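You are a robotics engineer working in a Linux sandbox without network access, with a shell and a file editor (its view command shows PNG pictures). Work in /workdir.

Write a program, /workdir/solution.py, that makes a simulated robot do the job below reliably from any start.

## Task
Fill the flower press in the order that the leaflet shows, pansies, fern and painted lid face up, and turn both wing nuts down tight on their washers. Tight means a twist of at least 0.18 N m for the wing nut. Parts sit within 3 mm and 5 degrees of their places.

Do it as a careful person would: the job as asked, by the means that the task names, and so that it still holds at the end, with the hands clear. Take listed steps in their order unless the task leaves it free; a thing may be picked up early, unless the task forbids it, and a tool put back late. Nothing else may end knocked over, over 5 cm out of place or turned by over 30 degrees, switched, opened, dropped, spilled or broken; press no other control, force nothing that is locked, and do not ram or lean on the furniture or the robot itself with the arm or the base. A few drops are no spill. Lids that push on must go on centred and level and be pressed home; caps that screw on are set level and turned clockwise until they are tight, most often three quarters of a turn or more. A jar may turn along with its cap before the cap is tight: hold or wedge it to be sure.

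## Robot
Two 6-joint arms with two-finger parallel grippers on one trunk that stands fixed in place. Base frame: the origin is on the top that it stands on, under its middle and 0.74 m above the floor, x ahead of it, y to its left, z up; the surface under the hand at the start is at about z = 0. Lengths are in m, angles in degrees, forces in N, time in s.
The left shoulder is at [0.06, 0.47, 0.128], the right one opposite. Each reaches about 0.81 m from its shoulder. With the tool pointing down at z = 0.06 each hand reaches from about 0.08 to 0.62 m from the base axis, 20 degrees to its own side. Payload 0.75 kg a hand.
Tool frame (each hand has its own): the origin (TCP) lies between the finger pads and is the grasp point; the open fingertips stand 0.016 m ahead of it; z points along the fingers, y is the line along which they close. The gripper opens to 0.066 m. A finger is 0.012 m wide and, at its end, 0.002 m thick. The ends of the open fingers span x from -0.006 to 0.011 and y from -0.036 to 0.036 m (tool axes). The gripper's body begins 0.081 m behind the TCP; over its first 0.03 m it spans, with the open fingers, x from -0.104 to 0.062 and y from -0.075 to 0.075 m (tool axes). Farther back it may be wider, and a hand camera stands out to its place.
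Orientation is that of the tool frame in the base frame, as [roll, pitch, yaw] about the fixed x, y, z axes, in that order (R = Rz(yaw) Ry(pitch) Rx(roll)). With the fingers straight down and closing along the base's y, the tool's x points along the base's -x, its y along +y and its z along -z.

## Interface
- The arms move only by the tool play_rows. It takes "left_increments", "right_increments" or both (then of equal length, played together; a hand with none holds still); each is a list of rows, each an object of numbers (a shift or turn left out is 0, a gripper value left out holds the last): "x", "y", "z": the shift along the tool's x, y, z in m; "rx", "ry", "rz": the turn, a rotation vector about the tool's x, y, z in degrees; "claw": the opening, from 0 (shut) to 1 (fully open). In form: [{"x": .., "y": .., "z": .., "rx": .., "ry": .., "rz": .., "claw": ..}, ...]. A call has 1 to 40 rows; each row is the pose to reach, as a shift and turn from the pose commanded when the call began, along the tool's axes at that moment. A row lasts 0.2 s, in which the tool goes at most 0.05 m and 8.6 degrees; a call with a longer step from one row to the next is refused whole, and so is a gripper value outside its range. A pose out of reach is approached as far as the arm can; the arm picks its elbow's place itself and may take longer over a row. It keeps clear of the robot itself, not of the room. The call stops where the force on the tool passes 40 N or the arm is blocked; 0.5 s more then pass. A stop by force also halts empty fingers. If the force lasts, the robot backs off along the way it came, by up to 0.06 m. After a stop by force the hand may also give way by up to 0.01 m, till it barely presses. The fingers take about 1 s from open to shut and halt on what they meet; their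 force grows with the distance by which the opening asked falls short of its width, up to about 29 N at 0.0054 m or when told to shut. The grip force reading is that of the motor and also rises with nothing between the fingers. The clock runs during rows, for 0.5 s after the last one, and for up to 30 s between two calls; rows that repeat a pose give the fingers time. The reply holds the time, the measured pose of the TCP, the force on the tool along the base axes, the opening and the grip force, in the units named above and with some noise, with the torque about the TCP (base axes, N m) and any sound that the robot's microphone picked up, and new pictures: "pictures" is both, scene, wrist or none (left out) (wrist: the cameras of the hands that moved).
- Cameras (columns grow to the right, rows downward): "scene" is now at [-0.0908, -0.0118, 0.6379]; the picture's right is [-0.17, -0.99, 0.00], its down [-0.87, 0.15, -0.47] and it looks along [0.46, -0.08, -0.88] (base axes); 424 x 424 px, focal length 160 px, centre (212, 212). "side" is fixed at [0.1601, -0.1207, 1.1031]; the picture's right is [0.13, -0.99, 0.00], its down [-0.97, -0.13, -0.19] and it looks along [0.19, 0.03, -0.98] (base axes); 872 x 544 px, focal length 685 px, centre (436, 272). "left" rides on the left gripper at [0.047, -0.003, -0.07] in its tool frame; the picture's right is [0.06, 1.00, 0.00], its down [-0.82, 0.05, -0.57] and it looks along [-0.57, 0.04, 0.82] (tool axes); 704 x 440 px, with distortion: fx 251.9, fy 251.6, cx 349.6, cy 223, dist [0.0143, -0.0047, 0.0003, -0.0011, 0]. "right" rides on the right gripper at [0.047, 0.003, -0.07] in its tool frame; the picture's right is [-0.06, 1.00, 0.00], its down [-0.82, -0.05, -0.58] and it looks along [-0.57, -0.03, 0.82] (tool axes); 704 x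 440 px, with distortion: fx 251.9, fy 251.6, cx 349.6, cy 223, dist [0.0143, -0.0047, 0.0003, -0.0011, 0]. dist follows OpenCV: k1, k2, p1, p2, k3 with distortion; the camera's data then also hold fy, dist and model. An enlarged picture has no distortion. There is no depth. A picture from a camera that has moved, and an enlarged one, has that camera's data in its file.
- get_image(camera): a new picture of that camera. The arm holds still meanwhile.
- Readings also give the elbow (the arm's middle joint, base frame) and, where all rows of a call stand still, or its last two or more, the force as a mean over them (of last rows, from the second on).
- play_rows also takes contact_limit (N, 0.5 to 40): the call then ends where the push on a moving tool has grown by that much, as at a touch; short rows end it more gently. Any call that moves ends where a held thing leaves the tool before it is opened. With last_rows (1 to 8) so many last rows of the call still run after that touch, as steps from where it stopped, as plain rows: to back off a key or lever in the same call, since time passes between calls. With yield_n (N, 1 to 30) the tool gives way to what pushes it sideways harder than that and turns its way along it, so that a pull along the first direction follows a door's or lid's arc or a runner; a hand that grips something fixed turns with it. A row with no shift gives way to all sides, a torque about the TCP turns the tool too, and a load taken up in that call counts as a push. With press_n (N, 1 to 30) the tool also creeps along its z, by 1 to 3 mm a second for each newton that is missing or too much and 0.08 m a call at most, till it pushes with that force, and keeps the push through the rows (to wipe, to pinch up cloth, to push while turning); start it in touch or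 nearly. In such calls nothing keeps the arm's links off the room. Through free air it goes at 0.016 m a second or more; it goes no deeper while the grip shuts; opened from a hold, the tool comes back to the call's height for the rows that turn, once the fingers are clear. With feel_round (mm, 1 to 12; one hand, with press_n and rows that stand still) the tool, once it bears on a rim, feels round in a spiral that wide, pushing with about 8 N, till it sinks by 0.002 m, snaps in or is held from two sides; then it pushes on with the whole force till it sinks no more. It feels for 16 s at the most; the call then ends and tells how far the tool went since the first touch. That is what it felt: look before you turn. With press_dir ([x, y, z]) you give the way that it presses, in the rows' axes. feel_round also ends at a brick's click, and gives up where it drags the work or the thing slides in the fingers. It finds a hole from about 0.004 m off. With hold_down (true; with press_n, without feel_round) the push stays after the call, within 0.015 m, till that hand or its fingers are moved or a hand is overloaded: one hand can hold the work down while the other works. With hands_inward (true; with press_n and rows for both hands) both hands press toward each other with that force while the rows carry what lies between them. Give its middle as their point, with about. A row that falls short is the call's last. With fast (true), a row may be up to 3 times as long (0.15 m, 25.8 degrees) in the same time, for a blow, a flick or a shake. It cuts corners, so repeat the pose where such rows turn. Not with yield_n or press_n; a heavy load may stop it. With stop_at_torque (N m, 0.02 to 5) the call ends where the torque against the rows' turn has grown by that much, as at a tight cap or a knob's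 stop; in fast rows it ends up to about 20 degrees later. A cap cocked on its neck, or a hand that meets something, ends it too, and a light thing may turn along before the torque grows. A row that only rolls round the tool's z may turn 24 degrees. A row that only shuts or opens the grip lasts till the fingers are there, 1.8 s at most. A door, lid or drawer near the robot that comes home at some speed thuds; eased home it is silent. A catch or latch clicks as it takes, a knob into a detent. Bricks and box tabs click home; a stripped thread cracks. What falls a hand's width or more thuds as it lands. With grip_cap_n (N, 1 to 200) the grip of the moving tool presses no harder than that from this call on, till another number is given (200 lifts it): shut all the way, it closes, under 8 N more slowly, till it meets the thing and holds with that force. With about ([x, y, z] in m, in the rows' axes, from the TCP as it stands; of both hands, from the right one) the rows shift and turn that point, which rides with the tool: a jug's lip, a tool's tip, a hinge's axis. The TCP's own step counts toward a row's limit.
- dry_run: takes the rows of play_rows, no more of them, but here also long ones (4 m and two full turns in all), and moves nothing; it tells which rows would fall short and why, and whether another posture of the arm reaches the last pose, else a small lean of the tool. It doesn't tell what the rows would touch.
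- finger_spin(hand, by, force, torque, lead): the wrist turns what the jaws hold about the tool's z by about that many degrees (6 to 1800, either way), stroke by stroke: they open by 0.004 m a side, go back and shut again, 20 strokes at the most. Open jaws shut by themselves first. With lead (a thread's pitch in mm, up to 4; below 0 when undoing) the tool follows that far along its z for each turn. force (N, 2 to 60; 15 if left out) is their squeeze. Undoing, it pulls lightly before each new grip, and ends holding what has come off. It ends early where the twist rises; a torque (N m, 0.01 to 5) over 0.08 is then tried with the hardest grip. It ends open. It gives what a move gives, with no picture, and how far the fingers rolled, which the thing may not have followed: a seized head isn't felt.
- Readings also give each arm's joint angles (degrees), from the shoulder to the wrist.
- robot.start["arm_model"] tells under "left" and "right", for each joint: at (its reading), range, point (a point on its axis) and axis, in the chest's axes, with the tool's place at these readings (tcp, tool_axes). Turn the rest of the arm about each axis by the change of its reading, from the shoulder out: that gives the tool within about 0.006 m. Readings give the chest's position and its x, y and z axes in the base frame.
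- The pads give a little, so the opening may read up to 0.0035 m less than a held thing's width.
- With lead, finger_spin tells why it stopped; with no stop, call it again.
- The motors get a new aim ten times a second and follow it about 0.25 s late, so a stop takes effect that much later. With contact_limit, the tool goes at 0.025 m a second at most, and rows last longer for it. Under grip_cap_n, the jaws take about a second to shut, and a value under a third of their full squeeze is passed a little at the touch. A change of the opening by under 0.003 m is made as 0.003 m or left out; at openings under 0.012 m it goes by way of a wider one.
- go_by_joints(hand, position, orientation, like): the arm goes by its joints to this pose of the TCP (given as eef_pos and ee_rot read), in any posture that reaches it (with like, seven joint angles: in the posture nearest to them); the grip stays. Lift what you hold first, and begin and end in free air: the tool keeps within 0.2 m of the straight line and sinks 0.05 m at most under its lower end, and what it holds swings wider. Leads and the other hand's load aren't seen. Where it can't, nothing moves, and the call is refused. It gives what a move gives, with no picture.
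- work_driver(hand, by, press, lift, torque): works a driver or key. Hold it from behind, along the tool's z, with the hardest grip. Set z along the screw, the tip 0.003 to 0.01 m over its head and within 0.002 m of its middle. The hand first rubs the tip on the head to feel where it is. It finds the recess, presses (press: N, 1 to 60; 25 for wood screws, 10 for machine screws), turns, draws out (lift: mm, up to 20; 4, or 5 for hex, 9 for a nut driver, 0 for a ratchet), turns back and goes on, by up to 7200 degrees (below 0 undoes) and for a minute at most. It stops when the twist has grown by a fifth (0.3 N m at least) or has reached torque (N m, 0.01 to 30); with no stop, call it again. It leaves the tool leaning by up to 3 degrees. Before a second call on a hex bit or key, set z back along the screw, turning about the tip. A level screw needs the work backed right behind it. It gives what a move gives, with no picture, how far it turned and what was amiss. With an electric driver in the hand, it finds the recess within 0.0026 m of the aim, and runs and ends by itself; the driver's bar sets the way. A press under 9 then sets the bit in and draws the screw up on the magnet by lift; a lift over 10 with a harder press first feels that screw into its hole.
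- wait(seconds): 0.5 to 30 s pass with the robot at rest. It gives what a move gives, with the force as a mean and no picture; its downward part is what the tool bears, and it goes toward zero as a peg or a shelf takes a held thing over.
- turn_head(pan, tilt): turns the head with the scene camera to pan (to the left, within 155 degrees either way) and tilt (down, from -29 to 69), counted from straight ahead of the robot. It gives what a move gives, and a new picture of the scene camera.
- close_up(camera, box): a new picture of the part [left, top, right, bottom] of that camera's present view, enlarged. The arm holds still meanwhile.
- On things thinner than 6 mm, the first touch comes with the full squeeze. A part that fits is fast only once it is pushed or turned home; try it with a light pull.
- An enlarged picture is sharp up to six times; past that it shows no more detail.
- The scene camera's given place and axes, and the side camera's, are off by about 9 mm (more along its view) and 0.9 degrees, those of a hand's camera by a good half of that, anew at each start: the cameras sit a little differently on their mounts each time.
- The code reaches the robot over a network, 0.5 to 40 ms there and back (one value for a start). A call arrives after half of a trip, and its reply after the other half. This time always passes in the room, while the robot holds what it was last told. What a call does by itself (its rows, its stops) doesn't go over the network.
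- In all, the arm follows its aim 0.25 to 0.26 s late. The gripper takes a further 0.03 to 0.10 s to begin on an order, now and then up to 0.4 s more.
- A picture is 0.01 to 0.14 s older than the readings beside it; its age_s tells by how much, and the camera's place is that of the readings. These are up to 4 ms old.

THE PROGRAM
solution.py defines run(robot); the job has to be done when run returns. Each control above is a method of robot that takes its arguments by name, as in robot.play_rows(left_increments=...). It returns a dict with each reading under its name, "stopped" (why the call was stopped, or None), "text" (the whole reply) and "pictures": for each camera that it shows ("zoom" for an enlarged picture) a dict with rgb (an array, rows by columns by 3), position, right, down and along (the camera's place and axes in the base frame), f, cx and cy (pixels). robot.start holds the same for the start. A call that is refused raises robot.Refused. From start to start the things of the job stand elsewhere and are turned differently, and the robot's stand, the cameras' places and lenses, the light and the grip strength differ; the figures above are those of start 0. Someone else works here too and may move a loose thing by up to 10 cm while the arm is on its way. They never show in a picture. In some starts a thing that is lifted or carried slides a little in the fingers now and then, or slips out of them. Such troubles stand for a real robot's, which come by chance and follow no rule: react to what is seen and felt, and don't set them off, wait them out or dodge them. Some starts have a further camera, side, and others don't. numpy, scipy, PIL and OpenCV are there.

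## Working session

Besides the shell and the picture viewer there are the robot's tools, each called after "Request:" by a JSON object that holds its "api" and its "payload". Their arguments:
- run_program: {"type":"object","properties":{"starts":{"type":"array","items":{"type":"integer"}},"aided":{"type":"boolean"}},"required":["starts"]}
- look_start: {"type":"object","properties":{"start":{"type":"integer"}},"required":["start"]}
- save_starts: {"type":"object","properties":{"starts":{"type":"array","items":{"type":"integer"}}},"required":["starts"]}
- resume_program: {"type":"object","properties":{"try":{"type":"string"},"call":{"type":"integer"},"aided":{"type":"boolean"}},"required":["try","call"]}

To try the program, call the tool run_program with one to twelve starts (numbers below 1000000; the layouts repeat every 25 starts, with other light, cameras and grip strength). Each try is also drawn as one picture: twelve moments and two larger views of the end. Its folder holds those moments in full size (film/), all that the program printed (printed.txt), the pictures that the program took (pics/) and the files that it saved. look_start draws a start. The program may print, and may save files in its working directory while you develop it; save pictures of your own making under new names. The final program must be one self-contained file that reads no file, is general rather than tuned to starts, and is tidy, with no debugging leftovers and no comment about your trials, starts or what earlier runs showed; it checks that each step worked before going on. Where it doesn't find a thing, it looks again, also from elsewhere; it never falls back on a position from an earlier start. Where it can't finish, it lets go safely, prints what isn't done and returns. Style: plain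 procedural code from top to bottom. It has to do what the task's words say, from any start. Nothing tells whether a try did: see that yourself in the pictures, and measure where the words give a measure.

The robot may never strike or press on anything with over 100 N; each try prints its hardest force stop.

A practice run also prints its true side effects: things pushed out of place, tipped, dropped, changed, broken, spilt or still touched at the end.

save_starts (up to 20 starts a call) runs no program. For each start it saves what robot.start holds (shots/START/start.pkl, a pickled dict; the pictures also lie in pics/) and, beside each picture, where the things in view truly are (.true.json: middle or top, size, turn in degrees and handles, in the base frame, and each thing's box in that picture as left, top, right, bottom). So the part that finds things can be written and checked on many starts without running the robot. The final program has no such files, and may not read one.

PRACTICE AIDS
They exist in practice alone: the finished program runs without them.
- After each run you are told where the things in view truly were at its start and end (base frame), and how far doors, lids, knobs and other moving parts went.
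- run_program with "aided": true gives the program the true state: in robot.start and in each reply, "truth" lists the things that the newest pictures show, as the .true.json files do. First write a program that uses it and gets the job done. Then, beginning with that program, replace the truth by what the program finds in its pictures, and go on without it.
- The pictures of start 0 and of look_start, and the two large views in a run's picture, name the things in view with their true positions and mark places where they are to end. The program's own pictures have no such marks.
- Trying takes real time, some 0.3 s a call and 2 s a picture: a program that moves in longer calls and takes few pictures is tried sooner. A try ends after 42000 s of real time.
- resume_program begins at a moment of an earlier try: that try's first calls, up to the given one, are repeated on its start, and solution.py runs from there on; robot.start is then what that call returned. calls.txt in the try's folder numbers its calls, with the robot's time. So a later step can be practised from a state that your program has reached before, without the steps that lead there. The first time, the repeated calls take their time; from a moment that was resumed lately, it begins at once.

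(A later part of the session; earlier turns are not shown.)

Request:
{"api": "run_program", "payload": {"starts": [7,8,10,11,12,14], "aided": true}}

```text
start 7: the program ran to its end; ended at 1518 s after 844 calls; force stops 0; side effects: none; picture: runs/031_start7/film.png
truly, at the start (base frame, m): flower press base middle [0.439, -0.106, 0.05], turned 139.0 degrees; corrugated card middle [0.397, 0.015, 0.023], turned 180.0 degrees; pansy blotter middle [0.396, -0.381, 0.023], turned 180.0 degrees; felt pad middle [0.396, -0.297, 0.023], turned 180.0 degrees; corrugated card middle [0.397, 0.183, 0.023], turned 180.0 degrees; fern blotter middle [0.397, 0.099, 0.023], turned 180.0 degrees; felt pad middle [0.398, 0.267, 0.023], turned 180.0 degrees; corrugated card middle [0.395, -0.549, 0.023], turned 180.0 degrees; painted press lid middle [0.396, -0.465, 0.027], turned 180.0 degrees; thick washer middle [0.307, -0.046, 0.023], turned 90.0 degrees; thick washer middle [0.306, -0.236, 0.023], turned 90.0 degrees; wing nut middle [0.218, -0.146, 0.02], turned -76.0 degrees; wing nut middle [0.244, 0.002, 0.02], turned 86.0 degrees; flower press project board middle [0.377, -0.141, 0.011], turned -90.0 degrees; red cloth weight middle [0.663, 0.238, 0.05], turned 90.0 degrees; flower press leaflet middle [0.692, -0.096, 0.133], turned -92.0 degrees
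truly, at the end (base frame, m): flower press base middle [0.23, -0.013, 0.05], turned 87.0 degrees; corrugated card middle [0.23, -0.013, 0.032], turned 87.0 degrees; pansy blotter middle [0.23, -0.013, 0.036], turned -93.0 degrees; felt pad middle [0.23, -0.012, 0.04], turned 87.0 degrees; corrugated card middle [0.23, -0.013, 0.044], turned 87.0 degrees; fern blotter middle [0.23, -0.014, 0.048], turned -93.0 degrees; felt pad middle [0.23, -0.012, 0.052], turned 87.0 degrees; corrugated card middle [0.23, -0.014, 0.056], turned -93.0 degrees; painted press lid middle [0.231, -0.013, 0.064], turned -93.0 degrees; thick washer middle [0.235, 0.066, 0.071], turned -4.0 degrees; thick washer middle [0.225, -0.092, 0.071], turned 177.0 degrees; wing nut middle [0.225, -0.093, 0.083], turned 66.0 degrees; wing nut middle [0.235, 0.067, 0.083], turned 76.0 degrees; dress form middle [0.65, 0.62, 0.424], turned to -0.0 degrees (shut 0.0, open 360.0)
truly, parts that move: dress form turns from 0 (shut) to 360 (open) degrees: -0 at the start, -0 to -0 on the way, -0 at the end
calls 845 cpu 113 setbacks 0

start 8: the program ran to its end; ended at 1853 s after 1048 calls; force stops 0; side effects: none; picture: runs/031_start8/film.png
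truly, at the start (base frame, m): flower press base middle [0.469, -0.051, 0.05], turned -172.0 degrees; corrugated card middle [0.38, 0.141, 0.023], turned -179.0 degrees; pansy blotter middle [0.384, -0.255, 0.023], turned -179.0 degrees; felt pad middle [0.383, -0.171, 0.023], turned -179.0 degrees; corrugated card middle [0.379, 0.309, 0.023], turned -179.0 degrees; fern blotter middle [0.38, 0.225, 0.023], turned -179.0 degrees; felt pad middle [0.378, 0.393, 0.023], turned -179.0 degrees; corrugated card middle [0.385, -0.423, 0.023], turned -179.0 degrees; painted press lid middle [0.385, -0.339, 0.027], turned -179.0 degrees; thick washer middle [0.291, 0.079, 0.023], turned 91.0 degrees; thick washer middle [0.293, -0.111, 0.023], turned 91.0 degrees; wing nut middle [0.256, -0.034, 0.02], turned 167.0 degrees; wing nut middle [0.222, -0.259, 0.02], turned -5.0 degrees; flower press project board middle [0.362, -0.015, 0.011], turned -89.0 degrees; flower press leaflet middle [0.725, 0.007, 0.133], turned -86.0 degrees; red cloth weight middle [0.663, 0.338, 0.05], turned 90.0 degrees
truly, at the end (base frame, m): flower press base middle [0.22, -0.006, 0.05], turned 88.0 degrees; corrugated card middle [0.22, -0.005, 0.032], turned 88.0 degrees; pansy blotter middle [0.22, -0.006, 0.036], turned -92.0 degrees; felt pad middle [0.221, -0.006, 0.04], turned -92.0 degrees; corrugated card middle [0.22, -0.005, 0.044], turned -92.0 degrees; fern blotter middle [0.22, -0.006, 0.048], turned -92.0 degrees; felt pad middle [0.22, -0.005, 0.052], turned 88.0 degrees; corrugated card middle [0.22, -0.005, 0.056], turned -92.0 degrees; painted press lid middle [0.22, -0.007, 0.064], turned -92.0 degrees; thick washer middle [0.224, 0.073, 0.071], turned -3.0 degrees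; thick washer middle [0.217, -0.085, 0.071], turned 180.0 degrees; wing nut middle [0.223, 0.074, 0.083], turned -107.0 degrees; wing nut middle [0.217, -0.086, 0.083], turned 3.0 degrees
calls 1049 cpu 132 setbacks 2

start 10: the program ran to its end; ended at 1931 s after 1071 calls; force stops 0; side effects: none; picture: runs/031_start10/film.png
truly, at the start (base frame, m): flower press base middle [0.451, -0.06, 0.05], turned -18.0 degrees; corrugated card middle [0.386, 0.045, 0.023], turned -180.0 degrees; pansy blotter middle [0.39, -0.351, 0.023], turned -180.0 degrees; felt pad middle [0.389, -0.267, 0.023], turned -180.0 degrees; corrugated card middle [0.385, 0.213, 0.023], turned -180.0 degrees; fern blotter middle [0.386, 0.129, 0.023], turned -180.0 degrees; felt pad middle [0.385, 0.297, 0.023], turned -180.0 degrees; corrugated card middle [0.391, -0.519, 0.023], turned -180.0 degrees; painted press lid middle [0.39, -0.435, 0.027], turned -180.0 degrees; thick washer middle [0.297, -0.017, 0.023], turned 90.0 degrees; thick washer middle [0.298, -0.207, 0.023], turned 90.0 degrees; wing nut middle [0.236, -0.198, 0.02], turned 26.0 degrees; wing nut middle [0.249, 0.017, 0.02], turned -61.0 degrees; flower press project board middle [0.368, -0.111, 0.011], turned -90.0 degrees; flower press leaflet middle [0.72, -0.108, 0.133], turned -83.0 degrees; red cloth weight middle [0.663, 0.238, 0.05], turned 90.0 degrees
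truly, at the end (base frame, m): flower press base middle [0.218, -0.004, 0.05], turned -92.0 degrees; corrugated card middle [0.218, -0.003, 0.032], turned 88.0 degrees; pansy blotter middle [0.219, -0.003, 0.036], turned -92.0 degrees; felt pad middle [0.218, -0.004, 0.04], turned -92.0 degrees; corrugated card middle [0.218, -0.003, 0.044], turned 88.0 degrees; fern blotter middle [0.218, -0.003, 0.048], turned -92.0 degrees; felt pad middle [0.218, -0.003, 0.052], turned 88.0 degrees; corrugated card middle [0.218, -0.004, 0.056], turned -92.0 degrees; painted press lid middle [0.218, -0.004, 0.064], turned -92.0 degrees; thick washer middle [0.221, 0.077, 0.071], turned -2.0 degrees; thick washer middle [0.214, -0.084, 0.071], turned 41.0 degrees; wing nut middle [0.215, -0.084, 0.083], turned -66.0 degrees; wing nut middle [0.221, 0.076, 0.083], turned 8.0 degrees; dress form middle [0.65, 0.62, 0.424], turned to -0.0 degrees (shut 0.0, open 360.0)
truly, parts that move: dress form turns from 0 (shut) to 360 (open) degrees: -0 at the start, -0 to -0 on the way, -0 at the end
calls 1072 cpu 153 setbacks 4

start 11: the program ran to its end; ended at 2203 s after 1248 calls; force stops 0; side effects: none; picture: runs/031_start11/film.png
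truly, at the start (base frame, m): flower press base middle [0.479, -0.112, 0.05], turned 170.0 degrees; corrugated card middle [0.393, 0.02, 0.023], turned -179.0 degrees; pansy blotter middle [0.398, -0.376, 0.023], turned -179.0 degrees; felt pad middle [0.397, -0.292, 0.023], turned -179.0 degrees; corrugated card middle [0.39, 0.188, 0.023], turned -179.0 degrees; fern blotter middle [0.391, 0.104, 0.023], turned -179.0 degrees; felt pad middle [0.389, 0.272, 0.023], turned -179.0 degrees; corrugated card middle [0.4, -0.544, 0.023], turned -179.0 degrees; painted press lid middle [0.399, -0.46, 0.027], turned -179.0 degrees; thick washer middle [0.303, -0.042, 0.023], turned 91.0 degrees; thick washer middle [0.306, -0.232, 0.023], turned 91.0 degrees; wing nut middle [0.225, -0.173, 0.02], turned 123.0 degrees; wing nut middle [0.219, -0.024, 0.02], turned 102.0 degrees; flower press project board middle [0.375, -0.136, 0.011], turned -89.0 degrees; red cloth weight middle [0.663, 0.238, 0.05], turned 90.0 degrees; flower press leaflet middle [0.709, -0.102, 0.133], turned -92.0 degrees
truly, at the end (base frame, m): flower press base middle [0.226, 0.019, 0.05], turned 90.0 degrees; corrugated card middle [0.226, 0.018, 0.032], turned 90.0 degrees; pansy blotter middle [0.226, 0.018, 0.036], turned -90.0 degrees; felt pad middle [0.226, 0.019, 0.04], turned -90.0 degrees; corrugated card middle [0.226, 0.019, 0.044], turned 89.0 degrees; fern blotter middle [0.226, 0.02, 0.048], turned -91.0 degrees; felt pad middle [0.226, 0.02, 0.052], turned 89.0 degrees; corrugated card middle [0.226, 0.019, 0.056], turned -90.0 degrees; painted press lid middle [0.226, 0.018, 0.064], turned -90.0 degrees; thick washer middle [0.227, 0.099, 0.071], turned -1.0 degrees;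 thick washer middle [0.225, -0.06, 0.071], turned 179.0 degrees; wing nut middle [0.226, -0.061, 0.083], turned 14.0 degrees; wing nut middle [0.227, 0.099, 0.083], turned 93.0 degrees; dress form middle [0.65, 0.62, 0.424], turned to -0.0 degrees (shut 0.0, open 360.0)
truly, parts that move: dress form turns from 0 (shut) to 360 (open) degrees: -0 at the start, -0 to -0 on the way, -0 at the end
calls 1249 cpu 200 setbacks 8

start 12: the program ran to its end; ended at 1608 s after 894 calls; force stops 0; side effects: none; picture: runs/031_start12/film.png
truly, at the start (base frame, m): flower press base middle [0.452, -0.107, 0.05], turned 161.0 degrees; corrugated card middle [0.387, 0.052, 0.023], turned -180.0 degrees; pansy blotter middle [0.389, -0.344, 0.023], turned -180.0 degrees; felt pad middle [0.388, -0.26, 0.023], turned -180.0 degrees; corrugated card middle [0.387, 0.22, 0.023], turned -180.0 degrees; fern blotter middle [0.387, 0.136, 0.023], turned -180.0 degrees; felt pad middle [0.387, 0.304, 0.023], turned -180.0 degrees; corrugated card middle [0.389, -0.512, 0.023], turned -180.0 degrees; painted press lid middle [0.389, -0.428, 0.027], turned -180.0 degrees; thick washer middle [0.298, -0.009, 0.023], turned 90.0 degrees; thick washer middle [0.298, -0.199, 0.023], turned 90.0 degrees; wing nut middle [0.215, -0.29, 0.02], turned 85.0 degrees; wing nut middle [0.241, -0.01, 0.02], turned -85.0 degrees; flower press project board middle [0.368, -0.104, 0.011], turned -90.0 degrees; flower press leaflet middle [0.716, -0.11, 0.133], turned -88.0 degrees
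truly, at the end (base frame, m): flower press base middle [0.228, -0.002, 0.05], turned 89.0 degrees; corrugated card middle [0.228, -0.001, 0.032], turned 89.0 degrees; pansy blotter middle [0.227, -0.002, 0.036], turned -91.0 degrees; felt pad middle [0.227, -0.002, 0.04], turned -91.0 degrees; corrugated card middle [0.227, -0.001, 0.044], turned -91.0 degrees; fern blotter middle [0.229, -0.001, 0.048], turned -91.0 degrees; felt pad middle [0.227, -0.002, 0.052], turned 89.0 degrees; corrugated card middle [0.228, -0.003, 0.056], turned -91.0 degrees; painted press lid middle [0.227, -0.002, 0.064], turned -91.0 degrees; thick washer middle [0.229, 0.079, 0.071], turned -2.0 degrees; thick washer middle [0.226, -0.081, 0.071], turned 179.0 degrees; wing nut middle [0.226, -0.082, 0.083], turned -92.0 degrees; wing nut middle [0.229, 0.078, 0.083], turned 170.0 degrees; dress form middle [0.65, 0.62, 0.424], turned to -0.0 degrees (shut 0.0, open 360.0)
truly, parts that move: dress form turns from 0 (shut) to 360 (open) degrees: -0 at the start, -0 to -0 on the way, -0 at the end
calls 895 cpu 134 setbacks 1

start 14: the program ran to its end; ended at 1685 s after 899 calls; force stops 0; side effects: none; picture: runs/031_start14/film.png
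truly, at the start (base frame, m): flower press base middle [0.407, -0.1, 0.05], turned 91.0 degrees; corrugated card middle [0.395, 0.056, 0.023], turned -179.0 degrees; pansy blotter middle [0.401, -0.34, 0.023], turned -179.0 degrees; felt pad middle [0.4, -0.256, 0.023], turned -179.0 degrees; corrugated card middle [0.392, 0.224, 0.023], turned -179.0 degrees; fern blotter middle [0.393, 0.14, 0.023], turned -179.0 degrees; felt pad middle [0.39, 0.308, 0.023], turned -179.0 degrees; corrugated card middle [0.404, -0.508, 0.023], turned -179.0 degrees; painted press lid middle [0.403, -0.424, 0.027], turned -179.0 degrees; thick washer middle [0.306, -0.007, 0.023], turned 91.0 degrees; thick washer middle [0.309, -0.197, 0.023], turned 91.0 degrees; wing nut middle [0.24, -0.238, 0.02], turned -81.0 degrees; wing nut middle [0.278, -0.3, 0.02], turned -121.0 degrees; flower press project board middle [0.377, -0.1, 0.011], turned -89.0 degrees; red cloth weight middle [0.663, 0.238, 0.05], turned 90.0 degrees; flower press leaflet middle [0.716, -0.111, 0.133], turned -93.0 degrees
truly, at the end (base frame, m): flower press base middle [0.231, 0.005, 0.05], turned 91.0 degrees; corrugated card middle [0.231, 0.006, 0.032], turned -89.0 degrees; pansy blotter middle [0.231, 0.006, 0.036], turned -89.0 degrees; felt pad middle [0.232, 0.005, 0.04], turned 91.0 degrees; corrugated card middle [0.232, 0.006, 0.044], turned -89.0 degrees; fern blotter middle [0.232, 0.006, 0.048], turned -89.0 degrees; felt pad middle [0.232, 0.006, 0.052], turned 91.0 degrees; corrugated card middle [0.232, 0.005, 0.056], turned -89.0 degrees; painted press lid middle [0.231, 0.005, 0.064], turned -89.0 degrees; thick washer middle [0.231, 0.085, 0.071], turned 1.0 degrees; thick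 washer middle [0.233, -0.074, 0.071], turned -179.0 degrees; wing nut middle [0.23, 0.085, 0.083], turned 94.0 degrees; wing nut middle [0.233, -0.075, 0.083], turned 108.0 degrees; dress form middle [0.65, 0.62, 0.424], turned to -0.0 degrees (shut 0.0, open 360.0)
truly, parts that move: dress form turns from 0 (shut) to 360 (open) degrees: -0 at the start, -0 to -0 on the way, -0 at the end
calls 900 cpu 161 setbacks 0
```

```bash
cd /workdir; cp -r src dev/src_031; for r in runs/031_*; do echo == $r; grep "SETBACK\|unsettled\|SOUND\|twisted\|not tight" $r/dbg.txt | sed 's/ [lr] p\[.*q5/ q5/' | cut -c1-200; done
```

```text
== runs/031_start10
[269] SETBACK the felt does not go onto the studs
[336] SETBACK the felt does not go onto the studs
[645] SETBACK the right arm was stopped: stopped in row 7 (right hand): the held thing left the tool; the commanded pose is now the measured one
[657] SETBACK the washer is not seen in its place on the press
[882] twisted [0.0, 0.0, -0.02, 0.21, 0.31, 0.36] q5 -54 | [-145.3  190.3   83. ] y21 t0 | [-147.9  110.3   50. ] y-91 t0
[1021] twisted [0.0, 0.07, 0.04, 0.14, 0.18, 0.19, 0.24, 0.22, 0.31, 0.33] q5 -17 | [-152.5   29.3   83. ] y-66 t0 | [-148.9  109.3   50. ] y-92 t0
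[1061] twisted [0.0, 0.06, 0.01, 0.2, 0.43, 0.38] q5 -40 | [-145.3  189.3   83. ] y7 t0 | [-148.9  109.3   50. ] y-92 t0
== runs/031_start11
[90] SETBACK the left arm was stopped: stopped in row 6 (left hand): the held thing left the tool; the commanded pose is now the measured one
[221] unsettled [-0.5 -0.4] [0.1 0.2 0.1]
[443] SETBACK the left arm was stopped: stopped in row 14 (left hand): the held thing left the tool; the commanded pose is now the measured one
[455] SETBACK the felt is not seen in its place on the press
[686] SETBACK the nut does not go onto the studs
[844] not tight [0.0, -0.01, 0.05, 0.01, 0.03, 0.02, 0.03, 0.03, 0.0, 0.06, 0.0, 0.04, 0.03, 0.05, 0.08, 0.01, 0.02, 0.03, 0.05, 0.03, 0.01, 0.01, 0.04, -0.02, 0.06, 0.02, 0.03, 0.02] q5 167 | [-145.4
[876] not tight [0.0, 0.04, 0.04, 0.03, 0.02, 0.02, 0.07, 0.06, 0.08, 0.09, 0.11, 0.15, 0.1, 0.06, 0.16, 0.13, 0.18, 0.22, 0.23] q5 166 | [-141.4  236.2   83. ] y154 t0 | [-142.5  156.2   50. ] y90 t0
[898] twisted [0.0, 0.14, 0.07, 0.25, 0.25, 0.23, 0.3, 0.33, 0.31] q5 38 | [-142.4  237.3   83. ] y108 t0 | [-143.5  157.3   50. ] y89 t0
[936] SETBACK the nut does not go onto the studs
[977] SETBACK the nut does not go onto the studs
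[1020] SETBACK the nut does not go onto the studs
[1061] SETBACK the nut does not go onto the studs
[1201] twisted [0.0, 0.15, 0.06, 0.26, 0.24, 0.26, 0.19, 0.35, 0.34] q5 86 | [-147.6   77.3   83. ] y13 t0 | [-146.5  157.3   50. ] y89 t0
[1238] twisted [0.0, 0.12, 0.07, 0.29, 0.4, 0.42] q5 54 | [-144.4  237.3   83. ] y92 t0 | [-146.5  157.3   50. ] y88 t0
== runs/031_start12
[129] unsettled [ 0.  -0.2] [-0.4 -0.  -0. ]
[555] SETBACK the nut does not go onto the studs
[699] twisted [0.0, 0.03, -0.01, 0.22, 0.23, 0.25, 0.27, 0.3, 0.28, 0.36, 0.34] q5 -38 | [-138.3  184.5   83. ] y-178 t0 | [-140.6  103.5   50. ] y89 t0
[847] twisted [0.0, 0.01, 0.04, 0.21, 0.22, 0.28, 0.22, 0.24, 0.27, 0.31, 0.29, 0.36, 0.37] q5 11 | [-143.8   22.5   83. ] y-92 t0 | [-140.6  102.5   50. ] y89 t0
[884] twisted [0.0, -0.01, -0.05, 0.17, 0.38, 0.33] q5 -17 | [-137.3  182.5   82. ] y169 t0 | [-140.6  102.5   50. ] y88 t0
== runs/031_start14
[708] twisted [0.0, 0.06, 0.01, 0.24, 0.29, 0.3, 0.26, 0.25, 0.31, 0.33] q5 42 | [-143.1  185.8   83. ] y104 t0 | [-144.5  105.8   51. ] y89 t0
[851] twisted [0.0, 0.03, 0.01, 0.16, 0.12, 0.18, 0.24, 0.26, 0.24, 0.32, 0.3] q5 -9 | [-146.8   26.8   83. ] y106 t0 | [-146.5  106.8   50. ] y89 t0
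[889] twisted [0.0, 0.03, 0.04, 0.22, 0.36, 0.37] q5 55 | [-144.1  187.8   83. ] y93 t0 | [-143.4  107.8   50. ] y90 t0
== runs/031_start7
[663] twisted [0.0, 0.04, 0.0, 0.13, 0.09, 0.13, 0.18, 0.15, 0.2, 0.22, 0.23, 0.31, 0.26, 0.29, 0.26, 0.39, 0.39] q5 52 | [-142.1  206.6   83. ] y89 t1 | [-143.8  126.5   51. ] y88 t0
[796] twisted [0.0, 0.06, 0.04, 0.2, 0.26, 0.27, 0.27, 0.31, 0.35] q5 32 | [-151.6   46.5   83. ] y66 t0 | [-146.8  126.5   50. ] y87 t0
[834] twisted [0.0, 0.02, 0.01, 0.2, 0.34, 0.42] q5 -106 | [-142.1  207.6   82. ] y76 t0 | [-146.9  127.5   50. ] y87 t0
== runs/031_start8
[94] SETBACK the nut is not seen between the fingers
[203] unsettled [-0.1 -1.2] [0.  0.5 0.1]
[632] SETBACK the nut does not go onto the studs
[791] not tight [0.0, 0.0, 0.09, 0.07, 0.07, 0.06, 0.05, 0.07, 0.07, 0.11, 0.08, 0.07, 0.08, 0.1, 0.07, 0.06, 0.04, 0.06, 0.1, 0.04, 0.05, 0.11, 0.09, 0.02, 0.04, 0.12, 0.12, 0.05] q5 167 | [-141.    
[826] not tight [0.0, 0.08, 0.05, 0.08, 0.1, 0.08, 0.11, 0.08, 0.09, 0.05, 0.0, 0.16, 0.14, 0.18, 0.21, 0.19, 0.21, 0.24, 0.27] q5 165 | [-135.    89.4   83. ] y-33 t0 | [-137.7    9.4   50. ] y87 t0
[851] twisted [0.0, -0.0, 0.08, 0.27, 0.26, 0.26, 0.22, 0.29, 0.3, 0.39, 0.38] q5 56 | [-136.    91.4   83. ] y-97 t0 | [-138.7   11.4   50. ] y87 t0
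[998] twisted [0.0, 0.04, 0.0, 0.12, 0.16, 0.2, 0.18, 0.29, 0.22, 0.3, 0.33] q5 100 | [-145.4  -68.5   83. ] y2 t0 | [-142.7   11.4   50. ] y87 t0
[1038] twisted [0.0, 0.05, 0.03, 0.36, 0.46] q5 -120 | [-138.    90.4   83. ] y-109 t0 | [-141.7   10.4   50. ] y86 t0
```

```bash
cd /workdir; show(){ awk -v a=$2 -v b=$3 '{n=substr($1,2)+0; if(n>=a&&n<=b)print}' runs/$1/dbg.txt | grep -v "first \|press \[" | sed 's/array//g; s/ T\[[^]]*\]//' | cut -c1-190; echo; }; show 031_start10 232 269; show 031_start10 632 690; show 031_start11 425 480
```

```text
[233] hold 0.95 moved 0.7 [-32.    0.1  15.2] z [-0.7  0.5] at [-98.2  88.6 103. ] tilt [-0.4 -0.1] | [-98.1  87.9 106. ] y91 t0
[233] body 0.98 [-144.7  109.5   13. ] 90.3 | [-145.9  109.3   50. ] y-90 t0
[233] studs 0.91 [-143.4  106.7   13. ] 91.0
[236] hold 0.97 moved 0.2 [-32.    0.1  15.2] z [-0.7  0.7] at [-144.   106.5  105.7] tilt [-0.3 -0.2] | [-143.9  106.3  108. ] y91 t0
[240] settled 4 [ 0.4 -0.3] [-0.2 -0.1 -0. ]
[240] over r p[-142.1   74.6  107.3] yaw90.8 z[-0.3  1.3] gap53.3 gf12.4 F[2.6 7.2 1. ] [-142.8  107.    92.9] -89.0
[241] dipped r p[-142.2   74.5  100.8] yaw90.7 z[-0.7  0.6] gap53.3 gf12.0 F[-1.  -4.8  9.8] [-142.9  106.7   86. ] -89.1
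[243] hold 0.93 moved 0.6 [-32.    0.1  15. ] z [-0.5  0.9] at [-143.1  106.8   86.3] tilt [-0.1 -0.1] | [-142.9  107.3   89. ] y91 t0
[247] hold 0.96 moved 0.1 [-32.    0.1  15. ] z [-0.5  0.7] at [-97.1  88.1 104.7] tilt [0.1 0. ] | [-97.1  87.9 107. ] y91 t0
[247] body 0.98 [-144.9  109.4   13. ] 90.4 | [-145.9  109.3   50. ] y-90 t0
[247] studs 0.97 [-143.6  106.7   13. ] 91.1
[250] hold 0.97 moved 0.1 [-32.    0.1  15. ] z [-0.5  0.8] at [-143.3  107.3  105.1] tilt [-0.  -0.1] | [-143.9  107.3  108. ] y92 t0
[255] settled 5 [-0.6 -0.1] [-0.2 -0.2  0.1]
[255] over r p[-143.3   74.9  107.9] yaw91.0 z[-0.3  1.1] gap53.3 gf12.2 F[ 1.2  1.9 -0.6] [-144.   107.2   93.6] -88.9
[256] dipped r p[-142.6   74.2  100.8] yaw91.0 z[-0.3  0.4] gap53.3 gf12.3 F[-1.2 -7.5  5.3] [-143.3  106.3   86.1] -88.9
[258] hold 0.96 moved 0.6 [-32.    0.1  14.9] z [-0.3  0.9] at [-143.2  106.2   86.3] tilt [-0.6 -0.1] | [-142.9  106.3   89. ] y92 t0
[262] hold 0.95 moved 0.1 [-32.    0.1  14.9] z [-0.2  0.8] at [-97.   86.1 102.7] tilt [0.2 0.3] | [-97.1  85.9 105. ] y92 t1
[262] body 0.98 [-144.9  109.5   13. ] 90.3 | [-145.9  109.3   50. ] y-90 t0
[262] studs 0.96 [-143.6  107.    13. ] 91.0
[265] hold 0.98 moved 0.0 [-32.    0.1  14.9] z [-0.2  0.8] at [-144.3  107.9  103.3] tilt [ 0.1 -0.1] | [-144.9  108.3  106. ] y91 t0
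[266] settled 1 [ 0.3 -0.4] [-0.1 -0.3  0. ]
[266] over r p[-142.4   74.9  107.6] yaw90.8 z[-0.3  0.9] gap53.3 gf12.1 F[0.9 4.4 1.1] [-143.   107.1   93.2] -89.0
[267] dipped r p[-141.9   74.9  101.1] yaw90.9 z[-0.6  0.2] gap53.3 gf12.3 F[-2.  -6.   8.8] [-142.7  106.9   86.4] -88.9
[269] hold 0.96 moved 0.3 [-32.    0.1  14.7] z [-0.2  0.9] at [-142.7  106.9   86.6] tilt [-0.3 -0.1] | [-142.9  107.3   89. ] y92 t0
[269] SETBACK the felt does not go onto the studs

[632] gripped r p[-66.1 -94.7  34.1] yaw-0.0 z[-0.6 -0.5] gap23.7 gf2.5 F[ 0.7  0.1 -0.7] miss [ 0.8  0.4 -0.9] merit 0.0
[636] hold 0.93 moved 2.0 [ 2.4 -0.1 14.7] z [0.6 0. ] at [-146.4   61.5  102.6] tilt [0.2 0.1] | [-146.3   60.3  106. ] y180 t1
[636] body 0.79 [-145.2  110.7   13. ] 90.4 | [-145.9  109.3   50. ] y-90 t0
[636] studs 0.94 [-146.2  108.7   13. ] 90.4
[639] hold 0.82 moved 0.3 [ 2.2 -0.1 15. ] z [0.6 0. ] at [-145.6   30.6  105.8] tilt [-0.  -0.2] | [-145.5   29.3  109. ] y180 t0
[641] settled 2 [ 0.3 -0. ] [ 0.3 -0.1 -0.1]
[641] over r p[-145.3   31.3  107.1] yaw89.8 z[0.4 0.5] gap23.3 gf10.0 F[ 0.5  0.5 -0.9] [-145.1   29.2   92.1] 90.3
[642] dipped r p[-144.9   31.4   95.2] yaw89.8 z[-0.1 -0.9] gap23.3 gf10.1 F[-4.  -7.8  1.8] [-144.8   28.9   80.3] 90.3
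[644] hold 0.58 moved 0.9 [ 3.   0.1 14.8] z [0.6 0. ] at [-144.9   28.3   80.3] tilt [0.1 0.3] | [-145.5   28.3   85. ] y-178 t47
[645] STOPPED ['play', 'drive', 'step_joints', 'move', 'thread_on'] stopped in row 7 (right hand): the held thing left the tool; the commanded pose is now the
[645] SETBACK the right arm was stopped: stopped in row 7 (right hand): the held thing left the tool; the commanded pose is now the measured one
[657] seated washer 0.10 0.23 [-0.2  0.8  0.2] [0. 0.] | [-112.  -38.   15.] y44 t180
[657] SETBACK the washer is not seen in its place on the press
[666] located washer [('0.94', ([-116.7,  -38.6]))]
[671] closer washer 0.94 [-111.3  -37.9   14.5] tilt 0 roll 0 | [-112.  -38.   15.] y44 t180
[676] closer washer 0.95 [-111.3  -38.2   14.5] tilt 0 roll 0 | [-112.  -38.   15.] y44 t180
[680] settled 4 [-0.2  0.6] [-0.7  0.5  0.3]
[683] gripped r p[-110.6  -34.3   29.6] yaw89.9 z[-0.4 -0.6] gap23.7 gf2.7 F[1.5 2.1 0. ] miss [0.7 0.9 0.6] merit 0.1
[687] hold 0.85 moved 1.8 [ 2.5 -0.2 17.9] z [0.6 0. ] at [-144.5   58.6  101.2] tilt [-0.2  0.1] | [-145.3   57.3  104. ] y44 t179
[687] body 0.92 [-145.2  109.4   13. ] 90.3 | [-145.9  109.3   50. ] y-90 t0
[687] studs 0.94 [-146.   108.9   13. ] 90.3
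[690] hold 0.92 moved 0.1 [ 2.6 -0.3 17.9] z [0.6 0. ] at [-145.9   30.3  102.9] tilt [-0.1 -0.4] | [-146.5   29.3  106. ] y44 t179

[428] located felt [('0.91', ([ 22.4, 409.9]))]
[432] closer felt 0.98 [ 20.3 407.9  23. ] tilt 0 roll 0 | [ 20. 408.  23.] y-180 t0
[437] closer felt 0.96 [ 20.2 408.1  23. ] tilt 0 roll 0 | [ 20. 408.  23.] y-180 t0
[441] gripped l p[-11.5 408.6  34.7] yaw-0.2 z[-0.2  0.1] gap53.4 gf13.1 F[ 1.4 -1.5 -0.6] miss [ 0.3  0.5 -0.3] merit 0.0
[443] STOPPED ['play', 'drive', 'step_joints', 'move', 'travel'] stopped in row 14 (left hand): the held thing left the tool; the commanded pose is now the
[443] SETBACK the left arm was stopped: stopped in row 14 (left hand): the held thing left the tool; the commanded pose is now the measured one
[455] seated felt 0.02 0.00 [-0.1 -0.1 -2.1] [0.  0.5] | [-146.5  155.3   40. ] y-90 t0
[455] SETBACK the felt is not seen in its place on the press
[464] located felt [('0.92', ([-56.4, 250.1]))]
[468] closer felt 0.96 [-54.3 250.9  23. ] tilt 0 roll 0 | [-54.2 251.   21. ] y118 t5
[473] closer felt 0.98 [-54.  250.9  20.6] tilt 5 roll -4 | [-54.2 251.   21. ] y118 t5
[477] gripped l p[-70.  278.4  31.4] yaw-61.3 z[ 4.8 -0. ] gap53.3 gf12.4 F[-1.6  2.  -1.1] miss [-0.2 -0.6  0.2] merit 0.0
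```

```bash
cd /workdir; show(){ awk -v a=$2 -v b=$3 '{n=substr($1,2)+0; if(n>=a&&n<=b)print}' runs/$1/dbg.txt | grep -v "first \|press \[" | sed 's/array//g; s/ T\[[^]]*\]//' | cut -c1-190; echo; }; show 031_start11 660 735; show 031_start11 915 1110;  show 031_start12 535 600
```

```text
[662] closer nut 0.78 [-129.4  379.2   22.9] tilt 0 roll 0 | [-129.4  379.1   23. ] y-180 t0
[667] closer nut 0.83 [-129.2  379.4   22.9] tilt 0 roll 0 | [-129.4  379.1   23. ] y-180 t0
[668] settled 1 [0.  0.2] [ 0.   0.2 -0.1]
[671] gripped l p[-128.7  379.2   33. ] yaw90.2 z[-0.2  0. ] gap33.1 gf7.6 F[0.4 0.8 0.2] miss [ 0.5 -0.2 -1. ] merit 0
[676] hold 0.90 moved 1.5 [-0.5 -0.1 18.6] z [-0.  0.] at [-150.2  286.   103.9] tilt [-0.  0.] | [-150.7  286.4  115. ] y1 t0
[676] body 0.98 [-145.7  154.2   13. ] 90.7 | [-145.5  155.3   50. ] y90 t0
[676] studs 0.72 [-146.1  155.6   13. ] 90.7
[679] hold 0.95 moved 0.4 [-0.4  0.2 18.4] z [-0. -0.] at [-147.6  235.7  102.2] tilt [ 0.1 -0.2] | [-148.4  236.3  113. ] y0 t0
[683] settled 4 [ 0.3 -0.1] [-0.1  0.1  0.1]
[683] over l p[-146.7  235.6  112.3] yaw-89.1 z[ 0.3 -1.1] gap32.9 gf12.9 F[ 1.8 -4.5 -0.2] [-146.4  234.8   93.9] -89.2
[684] dipped l p[-146.5  237.    97.8] yaw-89.1 z[-0.4  0.9] gap32.8 gf16.2 F[-2.3  3.9  1.8] [-146.5  236.8   79.4] -89.2
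[686] hold 0.83 moved 2.7 [-2.3  0.4 17.3] z [7.8 0. ] at [-146.3  234.7   80.2] tilt [0.4 7. ] | [-146.4  236.3   91. ] y0 t7
[686] SETBACK the nut does not go onto the studs
[695] down l p[-127.5  379.1   30.4] yaw91.8 z[ 0.2 -7.9] gap32.4 gf15.4 F[-1.5  1.   1.3]
[704] located nut [('0.80', ([-130.3,  379. ])), ('0.78', ([-133.4,  -98.5]))]
[708] closer nut 0.80 [-129.7  378.7   22.9] tilt 0 roll 0 | [-129.4  379.1   23. ] y-179 t0
[713] closer nut 0.83 [-129.4  378.6   22.9] tilt 0 roll 0 | [-129.4  379.1   23. ] y-179 t0
[715] settled 2 [-0.2 -0.1] [0.2 0.2 0. ]
[717] gripped l p[-129.7  378.2   33.7] yaw91.0 z[-0.2  0.4] gap33.1 gf9.2 F[-0.5 -0.3 -1.2] miss [-0.3 -0.4 -0.3] merit 0
[722] hold 0.87 moved 1.7 [-1.2 -0.1 19.3] z [-0.4  0. ] at [-148.5  287.3  102.2] tilt [ 0.2 -0.3] | [-148.7  288.3  114. ] y0 t1
[722] body 0.95 [-146.2  154.5   13. ] 91.0 | [-145.5  155.3   50. ] y90 t0
[722] studs 0.93 [-145.1  156.    13. ] 91.0
[725] hold 0.97 moved 0.6 [-0.9  0.1 18.9] z [-0.4  0. ] at [-145.4  237.8  101.9] tilt [ 0.1 -0.1] | [-145.4  238.3  113. ] y0 t0
[727] settled 2 [ 0.2 -0.4] [ 0.1 -0.1  0.2]
[727] over l p[-146.3  236.3  111.3] yaw-88.9 z[ 0.5 -1.1] gap33.0 gf13.5 F[-0.7  0.  -1.9] [-146.   235.1   92.4] -88.9
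[728] dipped l p[-146.1  237.6   99.4] yaw-89.2 z[-0.2  0.5] gap33.0 gf12.8 F[-1.2  2.2  2.2] [-146.1  236.9   80.5] -89.1
[730] hold 0.57 moved 0.8 [-1.7  0.2 18.6] z [-0.4  0. ] at [-146.1  235.9   80.8] tilt [ 0.2 -0.8] | [-146.4  236.3   92. ] y0 t3

[919] closer nut 0.77 [-132.   -96.2   22.9] tilt 0 roll 0 | [-132.   -95.9   23. ] y109 t0
[921] settled 2 [0.6 0.3] [-0.   0.2  0.1]
[923] gripped r p[-132.2  -96.4   34.2] yaw18.8 z[-0.7 -0.1] gap33.4 gf12.4 F[-1.  -2.1 -0.4] miss [-0.2 -0.2  0.2] merit 0
[927] hold 0.71 moved 3.1 [-2.6  0.7 20.2] z [0.7 0. ] at [-142.8   24.1  111.7] tilt [0.  0.3] | [-142.3   23.2  124. ] y-180 t6
[927] body 0.94 [-143.7  158.    13. ] 90.4 | [-143.5  157.3   50. ] y90 t0
[927] studs 0.75 [-143.7  156.8   13. ] 90.4
[930] hold 0.69 moved 0.8 [-2.3  1.  19.6] z [0.7 0. ] at [-145.1   75.8  111.2] tilt [0.5 0.1] | [-144.6   75.3  123. ] y-178 t6
[932] settled 2 [-0.1  0.4] [-0.1 -0.  -0.2]
[932] over r p[-142.3   75.4  111.4] yaw88.1 z[ 0.3 -0.2] gap32.5 gf14.0 F[ 0.4  1.  -1.8] [-143.1   77.7   91.7] 85.2
[934] dipped r p[-140.9   73.6  100.6] yaw88.0 z[ 0.1 -1.6] gap29.6 gf14.3 F[3.2 2.8 7.3] [-141.7   75.4   80.9] 85.1
[936] hold 0.47 moved 10.2 [-10.    1.1  22.5] z [-3.9  0.1] at [-141.9   83.1   77.7] tilt [-0.1  5.5] | [-143.6   74.3   98. ] y178 t23
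[936] SETBACK the nut does not go onto the studs
[943] down r p[-141.8 -102.6   36.5] yaw20.1 z[3.8 1.5] gap29.4 gf13.4 F[-2.2 -2.5  3.4]
[952] located nut [('0.79', ([-144.2,  -97.7]))]
[956] closer nut 0.75 [-142.8  -95.3   22.9] tilt 0 roll 0 | [-143.   -95.8   23. ] y111 t0
[961] closer nut 0.77 [-142.7  -95.5   22.9] tilt 0 roll 0 | [-143.   -95.8   23. ] y111 t0
[962] settled 1 [0.1 0.1] [-0.1  0.1 -0.1]
[964] gripped r p[-141.7  -94.1   33.4] yaw21.4 z[-0.1  0.2] gap33.1 gf12.6 F[ 1.6  2.2 -0.5] miss [ 1.   1.4 -0.6] merit 0
[968] hold 0.92 moved 1.2 [ 0.4  0.1 20.2] z [0. 0.] at [-142.7   25.2  111.1] tilt [-0.1  0.3] | [-142.3   25.2  122. ] y-180 t1
[968] body 0.89 [-143.7  158.1   13. ] 90.4 | [-143.5  157.3   50. ] y90 t0
[968] studs 0.70 [-140.6  154.9   13. ] 90.4
[971] hold 0.92 moved 0.3 [ 0.3  0.1 20.5] z [0. 0.] at [-140.9   75.2  110.1] tilt [0.2 0.2] | [-140.6   75.2  121. ] y-180 t1
[974] settled 3 [-0.5 -0.2] [-0.1  0.1 -0. ]
[974] over r p[-140.3   75.2  112.5] yaw90.9 z[0.2 0.6] gap33.1 gf12.6 F[ 0.  -1.4 -2.2] [-140.3   75.2   92. ] 90.4
[975] dipped r p[-138.4   75.   100.4] yaw90.8 z[-0.1 -0.7] gap30.2 gf15.7 F[-1.  -3.6  1.4] [-138.6   74.5   79.9] 90.3
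[977] hold 0.51 moved 9.4 [-7.6  1.  23.4] z [-1.4  0. ] at [-140.    82.3   76.8] tilt [0.1 2.1] | [-141.6   74.2   97. ] y-179 t20
[977] SETBACK the nut does not go onto the studs
[985] down r p[-149.   -97.8   36.7] yaw19.9 z[1.5 0.8] gap30.2 gf15.7 F[-2.2 -4.3  1.3]
[994] located nut [('0.77', ([-152.8,  -96.1])), ('0.60', ([-70. ,  87.8]))]
[998] closer nut 0.77 [-151.4  -93.7   22.9] tilt 0 roll 0 | [-151.9  -93.6   23. ] y110 t0
[1003] closer nut 0.81 [-151.   -93.7   22.9] tilt 0 roll 0 | [-151.9  -93.6   23. ] y110 t0
[1006] settled 3 [0.1 0.4] [ 0.1  0.2 -0. ]
[1008] gripped r p[-151.1  -94.1   34.5] yaw20.1 z[-0.2 -0.3] gap33.1 gf12.8 F[ 0.3  0.5 -0.1] miss [-0.  -0.4  0.5] merit 0
[1012] hold 0.91 moved 1.6 [-1.3 -0.3 20.5] z [ 0.3 -0. ] at [-139.5   23.   112. ] tilt [-0.1  0.3] | [-139.3   22.2  124. ] y-180 t0
[1012] body 0.88 [-143.8  158.4   13. ] 90.3 | [-143.5  157.3   50. ] y90 t0
[1012] studs 0.69 [-146.5  156.1   13. ] 90.3
[1015] hold 0.93 moved 0.1 [-1.2 -0.2 20.4] z [ 0.3 -0. ] at [-146.2   74.8  112. ] tilt [0.  0.3] | [-146.6   74.3  123. ] y179 t0
[1017] settled 2 [-0.1 -0.3] [-0.   0.1  0.1]
[1017] over r p[-146.2   74.9  112. ] yaw90.1 z[0.2 0.3] gap33.0 gf16.5 F[-2.5 -4.8 -2.6] [-145.9   76.3   91.6] 90.4
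[1018] dipped r p[-148.4   75.2   98.9] yaw90.1 z[-0.6 -1.2] gap30.2 gf14.8 F[-2.8 -5.4  1.1] [-148.4   76.1   78.4] 90.4
[1020] hold 0.40 moved 6.4 [-6.3 -0.4 23.7] z [ 5.1 -0.2] at [-148.7   81.3   75.2] tilt [ 0.8 -4. ] | [-146.6   76.3   96. ] y-180 t18
[1020] SETBACK the nut does not go onto the studs
[1027] down r p[-154.5  -94.2   38.1] yaw17.8 z[-4.7 -1.5] gap30.2 gf14.7 F[-2.6 -3.   2.6]
[1036] located nut [('0.79', ([-154.1, -105. ]))]
[1040] closer nut 0.77 [-152.7 -102.4   22.9] tilt 0 roll 0 | [-153.1 -102.6   23. ] y110 t0
[1045] closer nut 0.79 [-152.5 -102.5   22.9] tilt 0 roll 0 | [-153.1 -102.6   23. ] y110 t0
[1046] settled 1 [ 0.7 -0.1] [0.  0.1 0.1]
[1048] gripped r p[-151.2 -101.6   34.2] yaw19.8 z[0.3 0.1] gap33.1 gf7.4 F[ 1.4  0.5 -0.1] miss [1.3 0.9 0.2] merit 0
[1052] hold 0.92 moved 1.3 [ 0.6  0.  20.5] z [-0.3 -0. ] at [-145.3   25.2  111.7] tilt [0.  0.1] | [-145.3   24.3  124. ] y-180 t0
[1052] body 0.91 [-143.8  158.    13. ] 90.3 | [-143.5  157.3   50. ] y90 t0
[1052] studs 0.68 [-140.5  154.9   13. ] 90.3
[1055] hold 0.89 moved 0.6 [ 0.8 -0.1 20. ] z [-0.3  0. ] at [-139.5   75.4  111.3] tilt [0.  0.2] | [-139.6   75.2  123. ] y-180 t0
[1057] settled 2 [-0.1 -0.4] [-0.2  0.  -0. ]
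[1057] over r p[-140.2   75.5  113.8] yaw90.1 z[0.4 1. ] gap32.9 gf12.8 F[-0.1 -2.2 -0.5] [-139.9   75.1   93.8] 90.3
[1059] dipped r p[-138.9   75.5   99.4] yaw90.0 z[-0.2 -0.4] gap30.0 gf15.8 F[-1.1 -5.5  4.5] [-138.9   74.5   79.4] 90.2
[1061] hold 0.55 moved 9.9 [-7.1  0.9 23.2] z [-2.6  0.1] at [-140.1   82.5   76.1] tilt [0.1 3. ] | [-141.6   74.2   97. ] y-179 t20
[1061] SETBACK the nut does not go onto the studs
[1068] down r p[-158.6 -104.5   37.4] yaw17.6 z[2.7 1.2] gap29.9 gf15.3 F[-2.4 -5.3  1.4]
[1077] located nut [('0.79', ([-163.1,  -99.6])), ('0.61', ([-70. ,  87.8]))]
[1081] closer nut 0.77 [-161.6  -96.9   22.9] tilt 0 roll 0 | [-162.   -97.5   23. ] y108 t0
[1086] closer nut 0.80 [-161.3  -97.1   22.9] tilt 0 roll 0 | [-162.   -97.5   23. ] y108 t0
[1088] settled 2 [0.1 0.4] [-0.4  0.3  0.2]
[1090] gripped r p[-160.8  -97.    33.8] yaw18.6 z[-0.3 -0.6] gap33.5 gf11.3 F[-1.4 -0.8  0.1] miss [ 0.5  0.1 -0.2] merit 0
[1094] hold 0.88 moved 1.0 [-0.3 -0.3 20.4] z [ 0.5 -0. ] at [-139.    22.4  111.9] tilt [-0.2  0.2] | [-139.3   22.2  123. ] y-180 t2
[1094] body 0.90 [-143.8  158.4   13. ] 90.3 | [-143.5  157.3   50. ] y90 t0
[1094] studs 0.69 [-143.9  157.1   13. ] 90.3
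[1097] hold 0.93 moved 0.4 [-0.4 -0.6 20.6] z [ 0.5 -0. ] at [-142.9   78.5  111.7] tilt [0.1 0.1] | [-143.6   78.3  123. ] y179 t2
[1099] settled 2 [-0.3  0.3] [ 0.1 -0.   0. ]
[1099] over r p[-144.3   77.4  113.1] yaw89.1 z[0.4 0.4] gap33.3 gf12.5 F[0.  1.2 0.2] [-143.5   77.9   92.5] 90.4
[1100] dipped r p[-143.8   77.6  101. ] yaw89.1 z[-0.1 -0.7] gap33.3 gf12.7 F[-1.2 -2.6  2.2] [-143.2   77.7   80.4] 90.3
[1102] hold 0.84 moved 0.7 [-0.  -0.5 20.1] z [ 0.5 -0. ] at [-143.8   77.3   80.8] tilt [0.1 0.3] | [-144.6   77.3   91. ] y179 t2
[1109] seated nut 0.86 0.76 [-1.   0.4  5.5] [ 0.1 -0.1] | [-144.6   77.3   89. ] y49 t0
[1110] MARK next: tighten the right wing nut t=1935 cpu=192

[538] closer nut 0.85 [-128.9  325.8   22.9] tilt 0 roll 0 | [-128.9  326.4   23. ] y93 t0
[541] settled 3 [0.2 0.3] [0.5 0.2 0. ]
[544] gripped l p[-128.7  326.4   33.4] yaw2.7 z[-0.3  0.8] gap33.3 gf9.8 F[-1.3  1.7  0.5] miss [ 0.1  0.6 -0.6] merit 0
[548] hold 0.90 moved 1.5 [-0.1  0.1 18.9] z [ 0.3 -0. ] at [-146.7  235.4  103.8] tilt [0.1 0.1] | [-147.2  235.5  114. ] y2 t0
[548] body 0.99 [-143.1  102.    13. ] 91.2 | [-143.6  103.5   50. ] y91 t0
[548] studs 0.98 [-142.3  103.2   13. ] 91.2
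[551] hold 0.95 moved 0.3 [ 0.   0.1 18.7] z [0.3 0. ] at [-142.9  183.9  101.7] tilt [-0.2 -0.2] | [-143.3  184.5  112. ] y1 t1
[552] settled 1 [ 0.2 -0.4] [-0.  0. -0.]
[552] over l p[-143.8  182.4  112.3] yaw-88.7 z[ 0.3 -0.7] gap33.1 gf13.3 F[ 2.5 -1.4  0.5] [-143.6  182.2   93.6] -88.8
[553] dipped l p[-144.3  181.5   99.3] yaw-88.8 z[-0.2  0.6] gap31.6 gf15.7 F[-3.8  8.8  2.2] [-144.2  181.7   80.6] -88.9
[555] hold 0.72 moved 5.4 [-1.3  0.3 17.4] z [-10.9   0. ] at [-144.2  180.9   80.6] tilt [  0.5 -11.8] | [-144.3  181.5   95. ] y1 t8
[555] SETBACK the nut does not go onto the studs
[562] down l p[-132.9  324.7   31.1] yaw2.6 z[11.2  0.1] gap31.6 gf15.7 F[-1.3  0.4  1.2]
[571] located nut [('0.78', ([-131.4,  324.7])), ('0.77', ([-129.9, -119.5]))]
[575] closer nut 0.81 [-131.   325.4   22.9] tilt 0 roll 0 | [-130.9  325.4   23. ] y94 t0
[580] closer nut 0.86 [-131.1  325.2   22.9] tilt 0 roll 0 | [-130.9  325.4   23. ] y94 t0
[581] settled 1 [ 0.7 -0.1] [-0.   0.1 -0. ]
[583] gripped l p[-129.8  323.6   33.6] yaw3.4 z[ 0.3 -0.1] gap33.3 gf9.8 F[-0.4  0.6  0.4] miss [ 1.2 -1.6 -0.4] merit 0
[587] hold 0.90 moved 1.1 [ 1.2 -0.  19.4] z [-0.3  0. ] at [-146.8  235.7  101.6] tilt [ 0.2 -0.2] | [-147.2  236.5  112. ] y1 t0
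[587] body 0.99 [-143.2  102.9   13. ] 91.2 | [-143.6  103.5   50. ] y91 t0
[587] studs 0.94 [-142.5  103.8   13. ] 91.2
[590] hold 0.94 moved 0.5 [ 1.4  0.  19. ] z [-0.3  0. ] at [-144.8  184.6  101.3] tilt [ 0.1 -0.3] | [-145.3  184.5  112. ] y1 t0
[594] settled 4 [0.4 0.1] [ 0.  -0.3 -0.2]
[594] over l p[-143.8  182.3  111.2] yaw-89.3 z[ 0.6 -1. ] gap33.1 gf12.9 F[ 0.5 -0.3 -1.6] [-143.6  183.4   92.1] -89.0
[595] dipped l p[-144.8  183.    98. ] yaw-89.4 z[-0.1  0.7] gap33.1 gf15.8 F[-1.5  3.3  0.9] [-144.8  184.6   79. ] -89.1
[597] hold 0.78 moved 1.0 [ 0.5 -0.1 18.6] z [-0.3  0. ] at [-144.6  183.9   79.3] tilt [ 0.1 -1.1] | [-144.3  184.5   90. ] y1 t2
```

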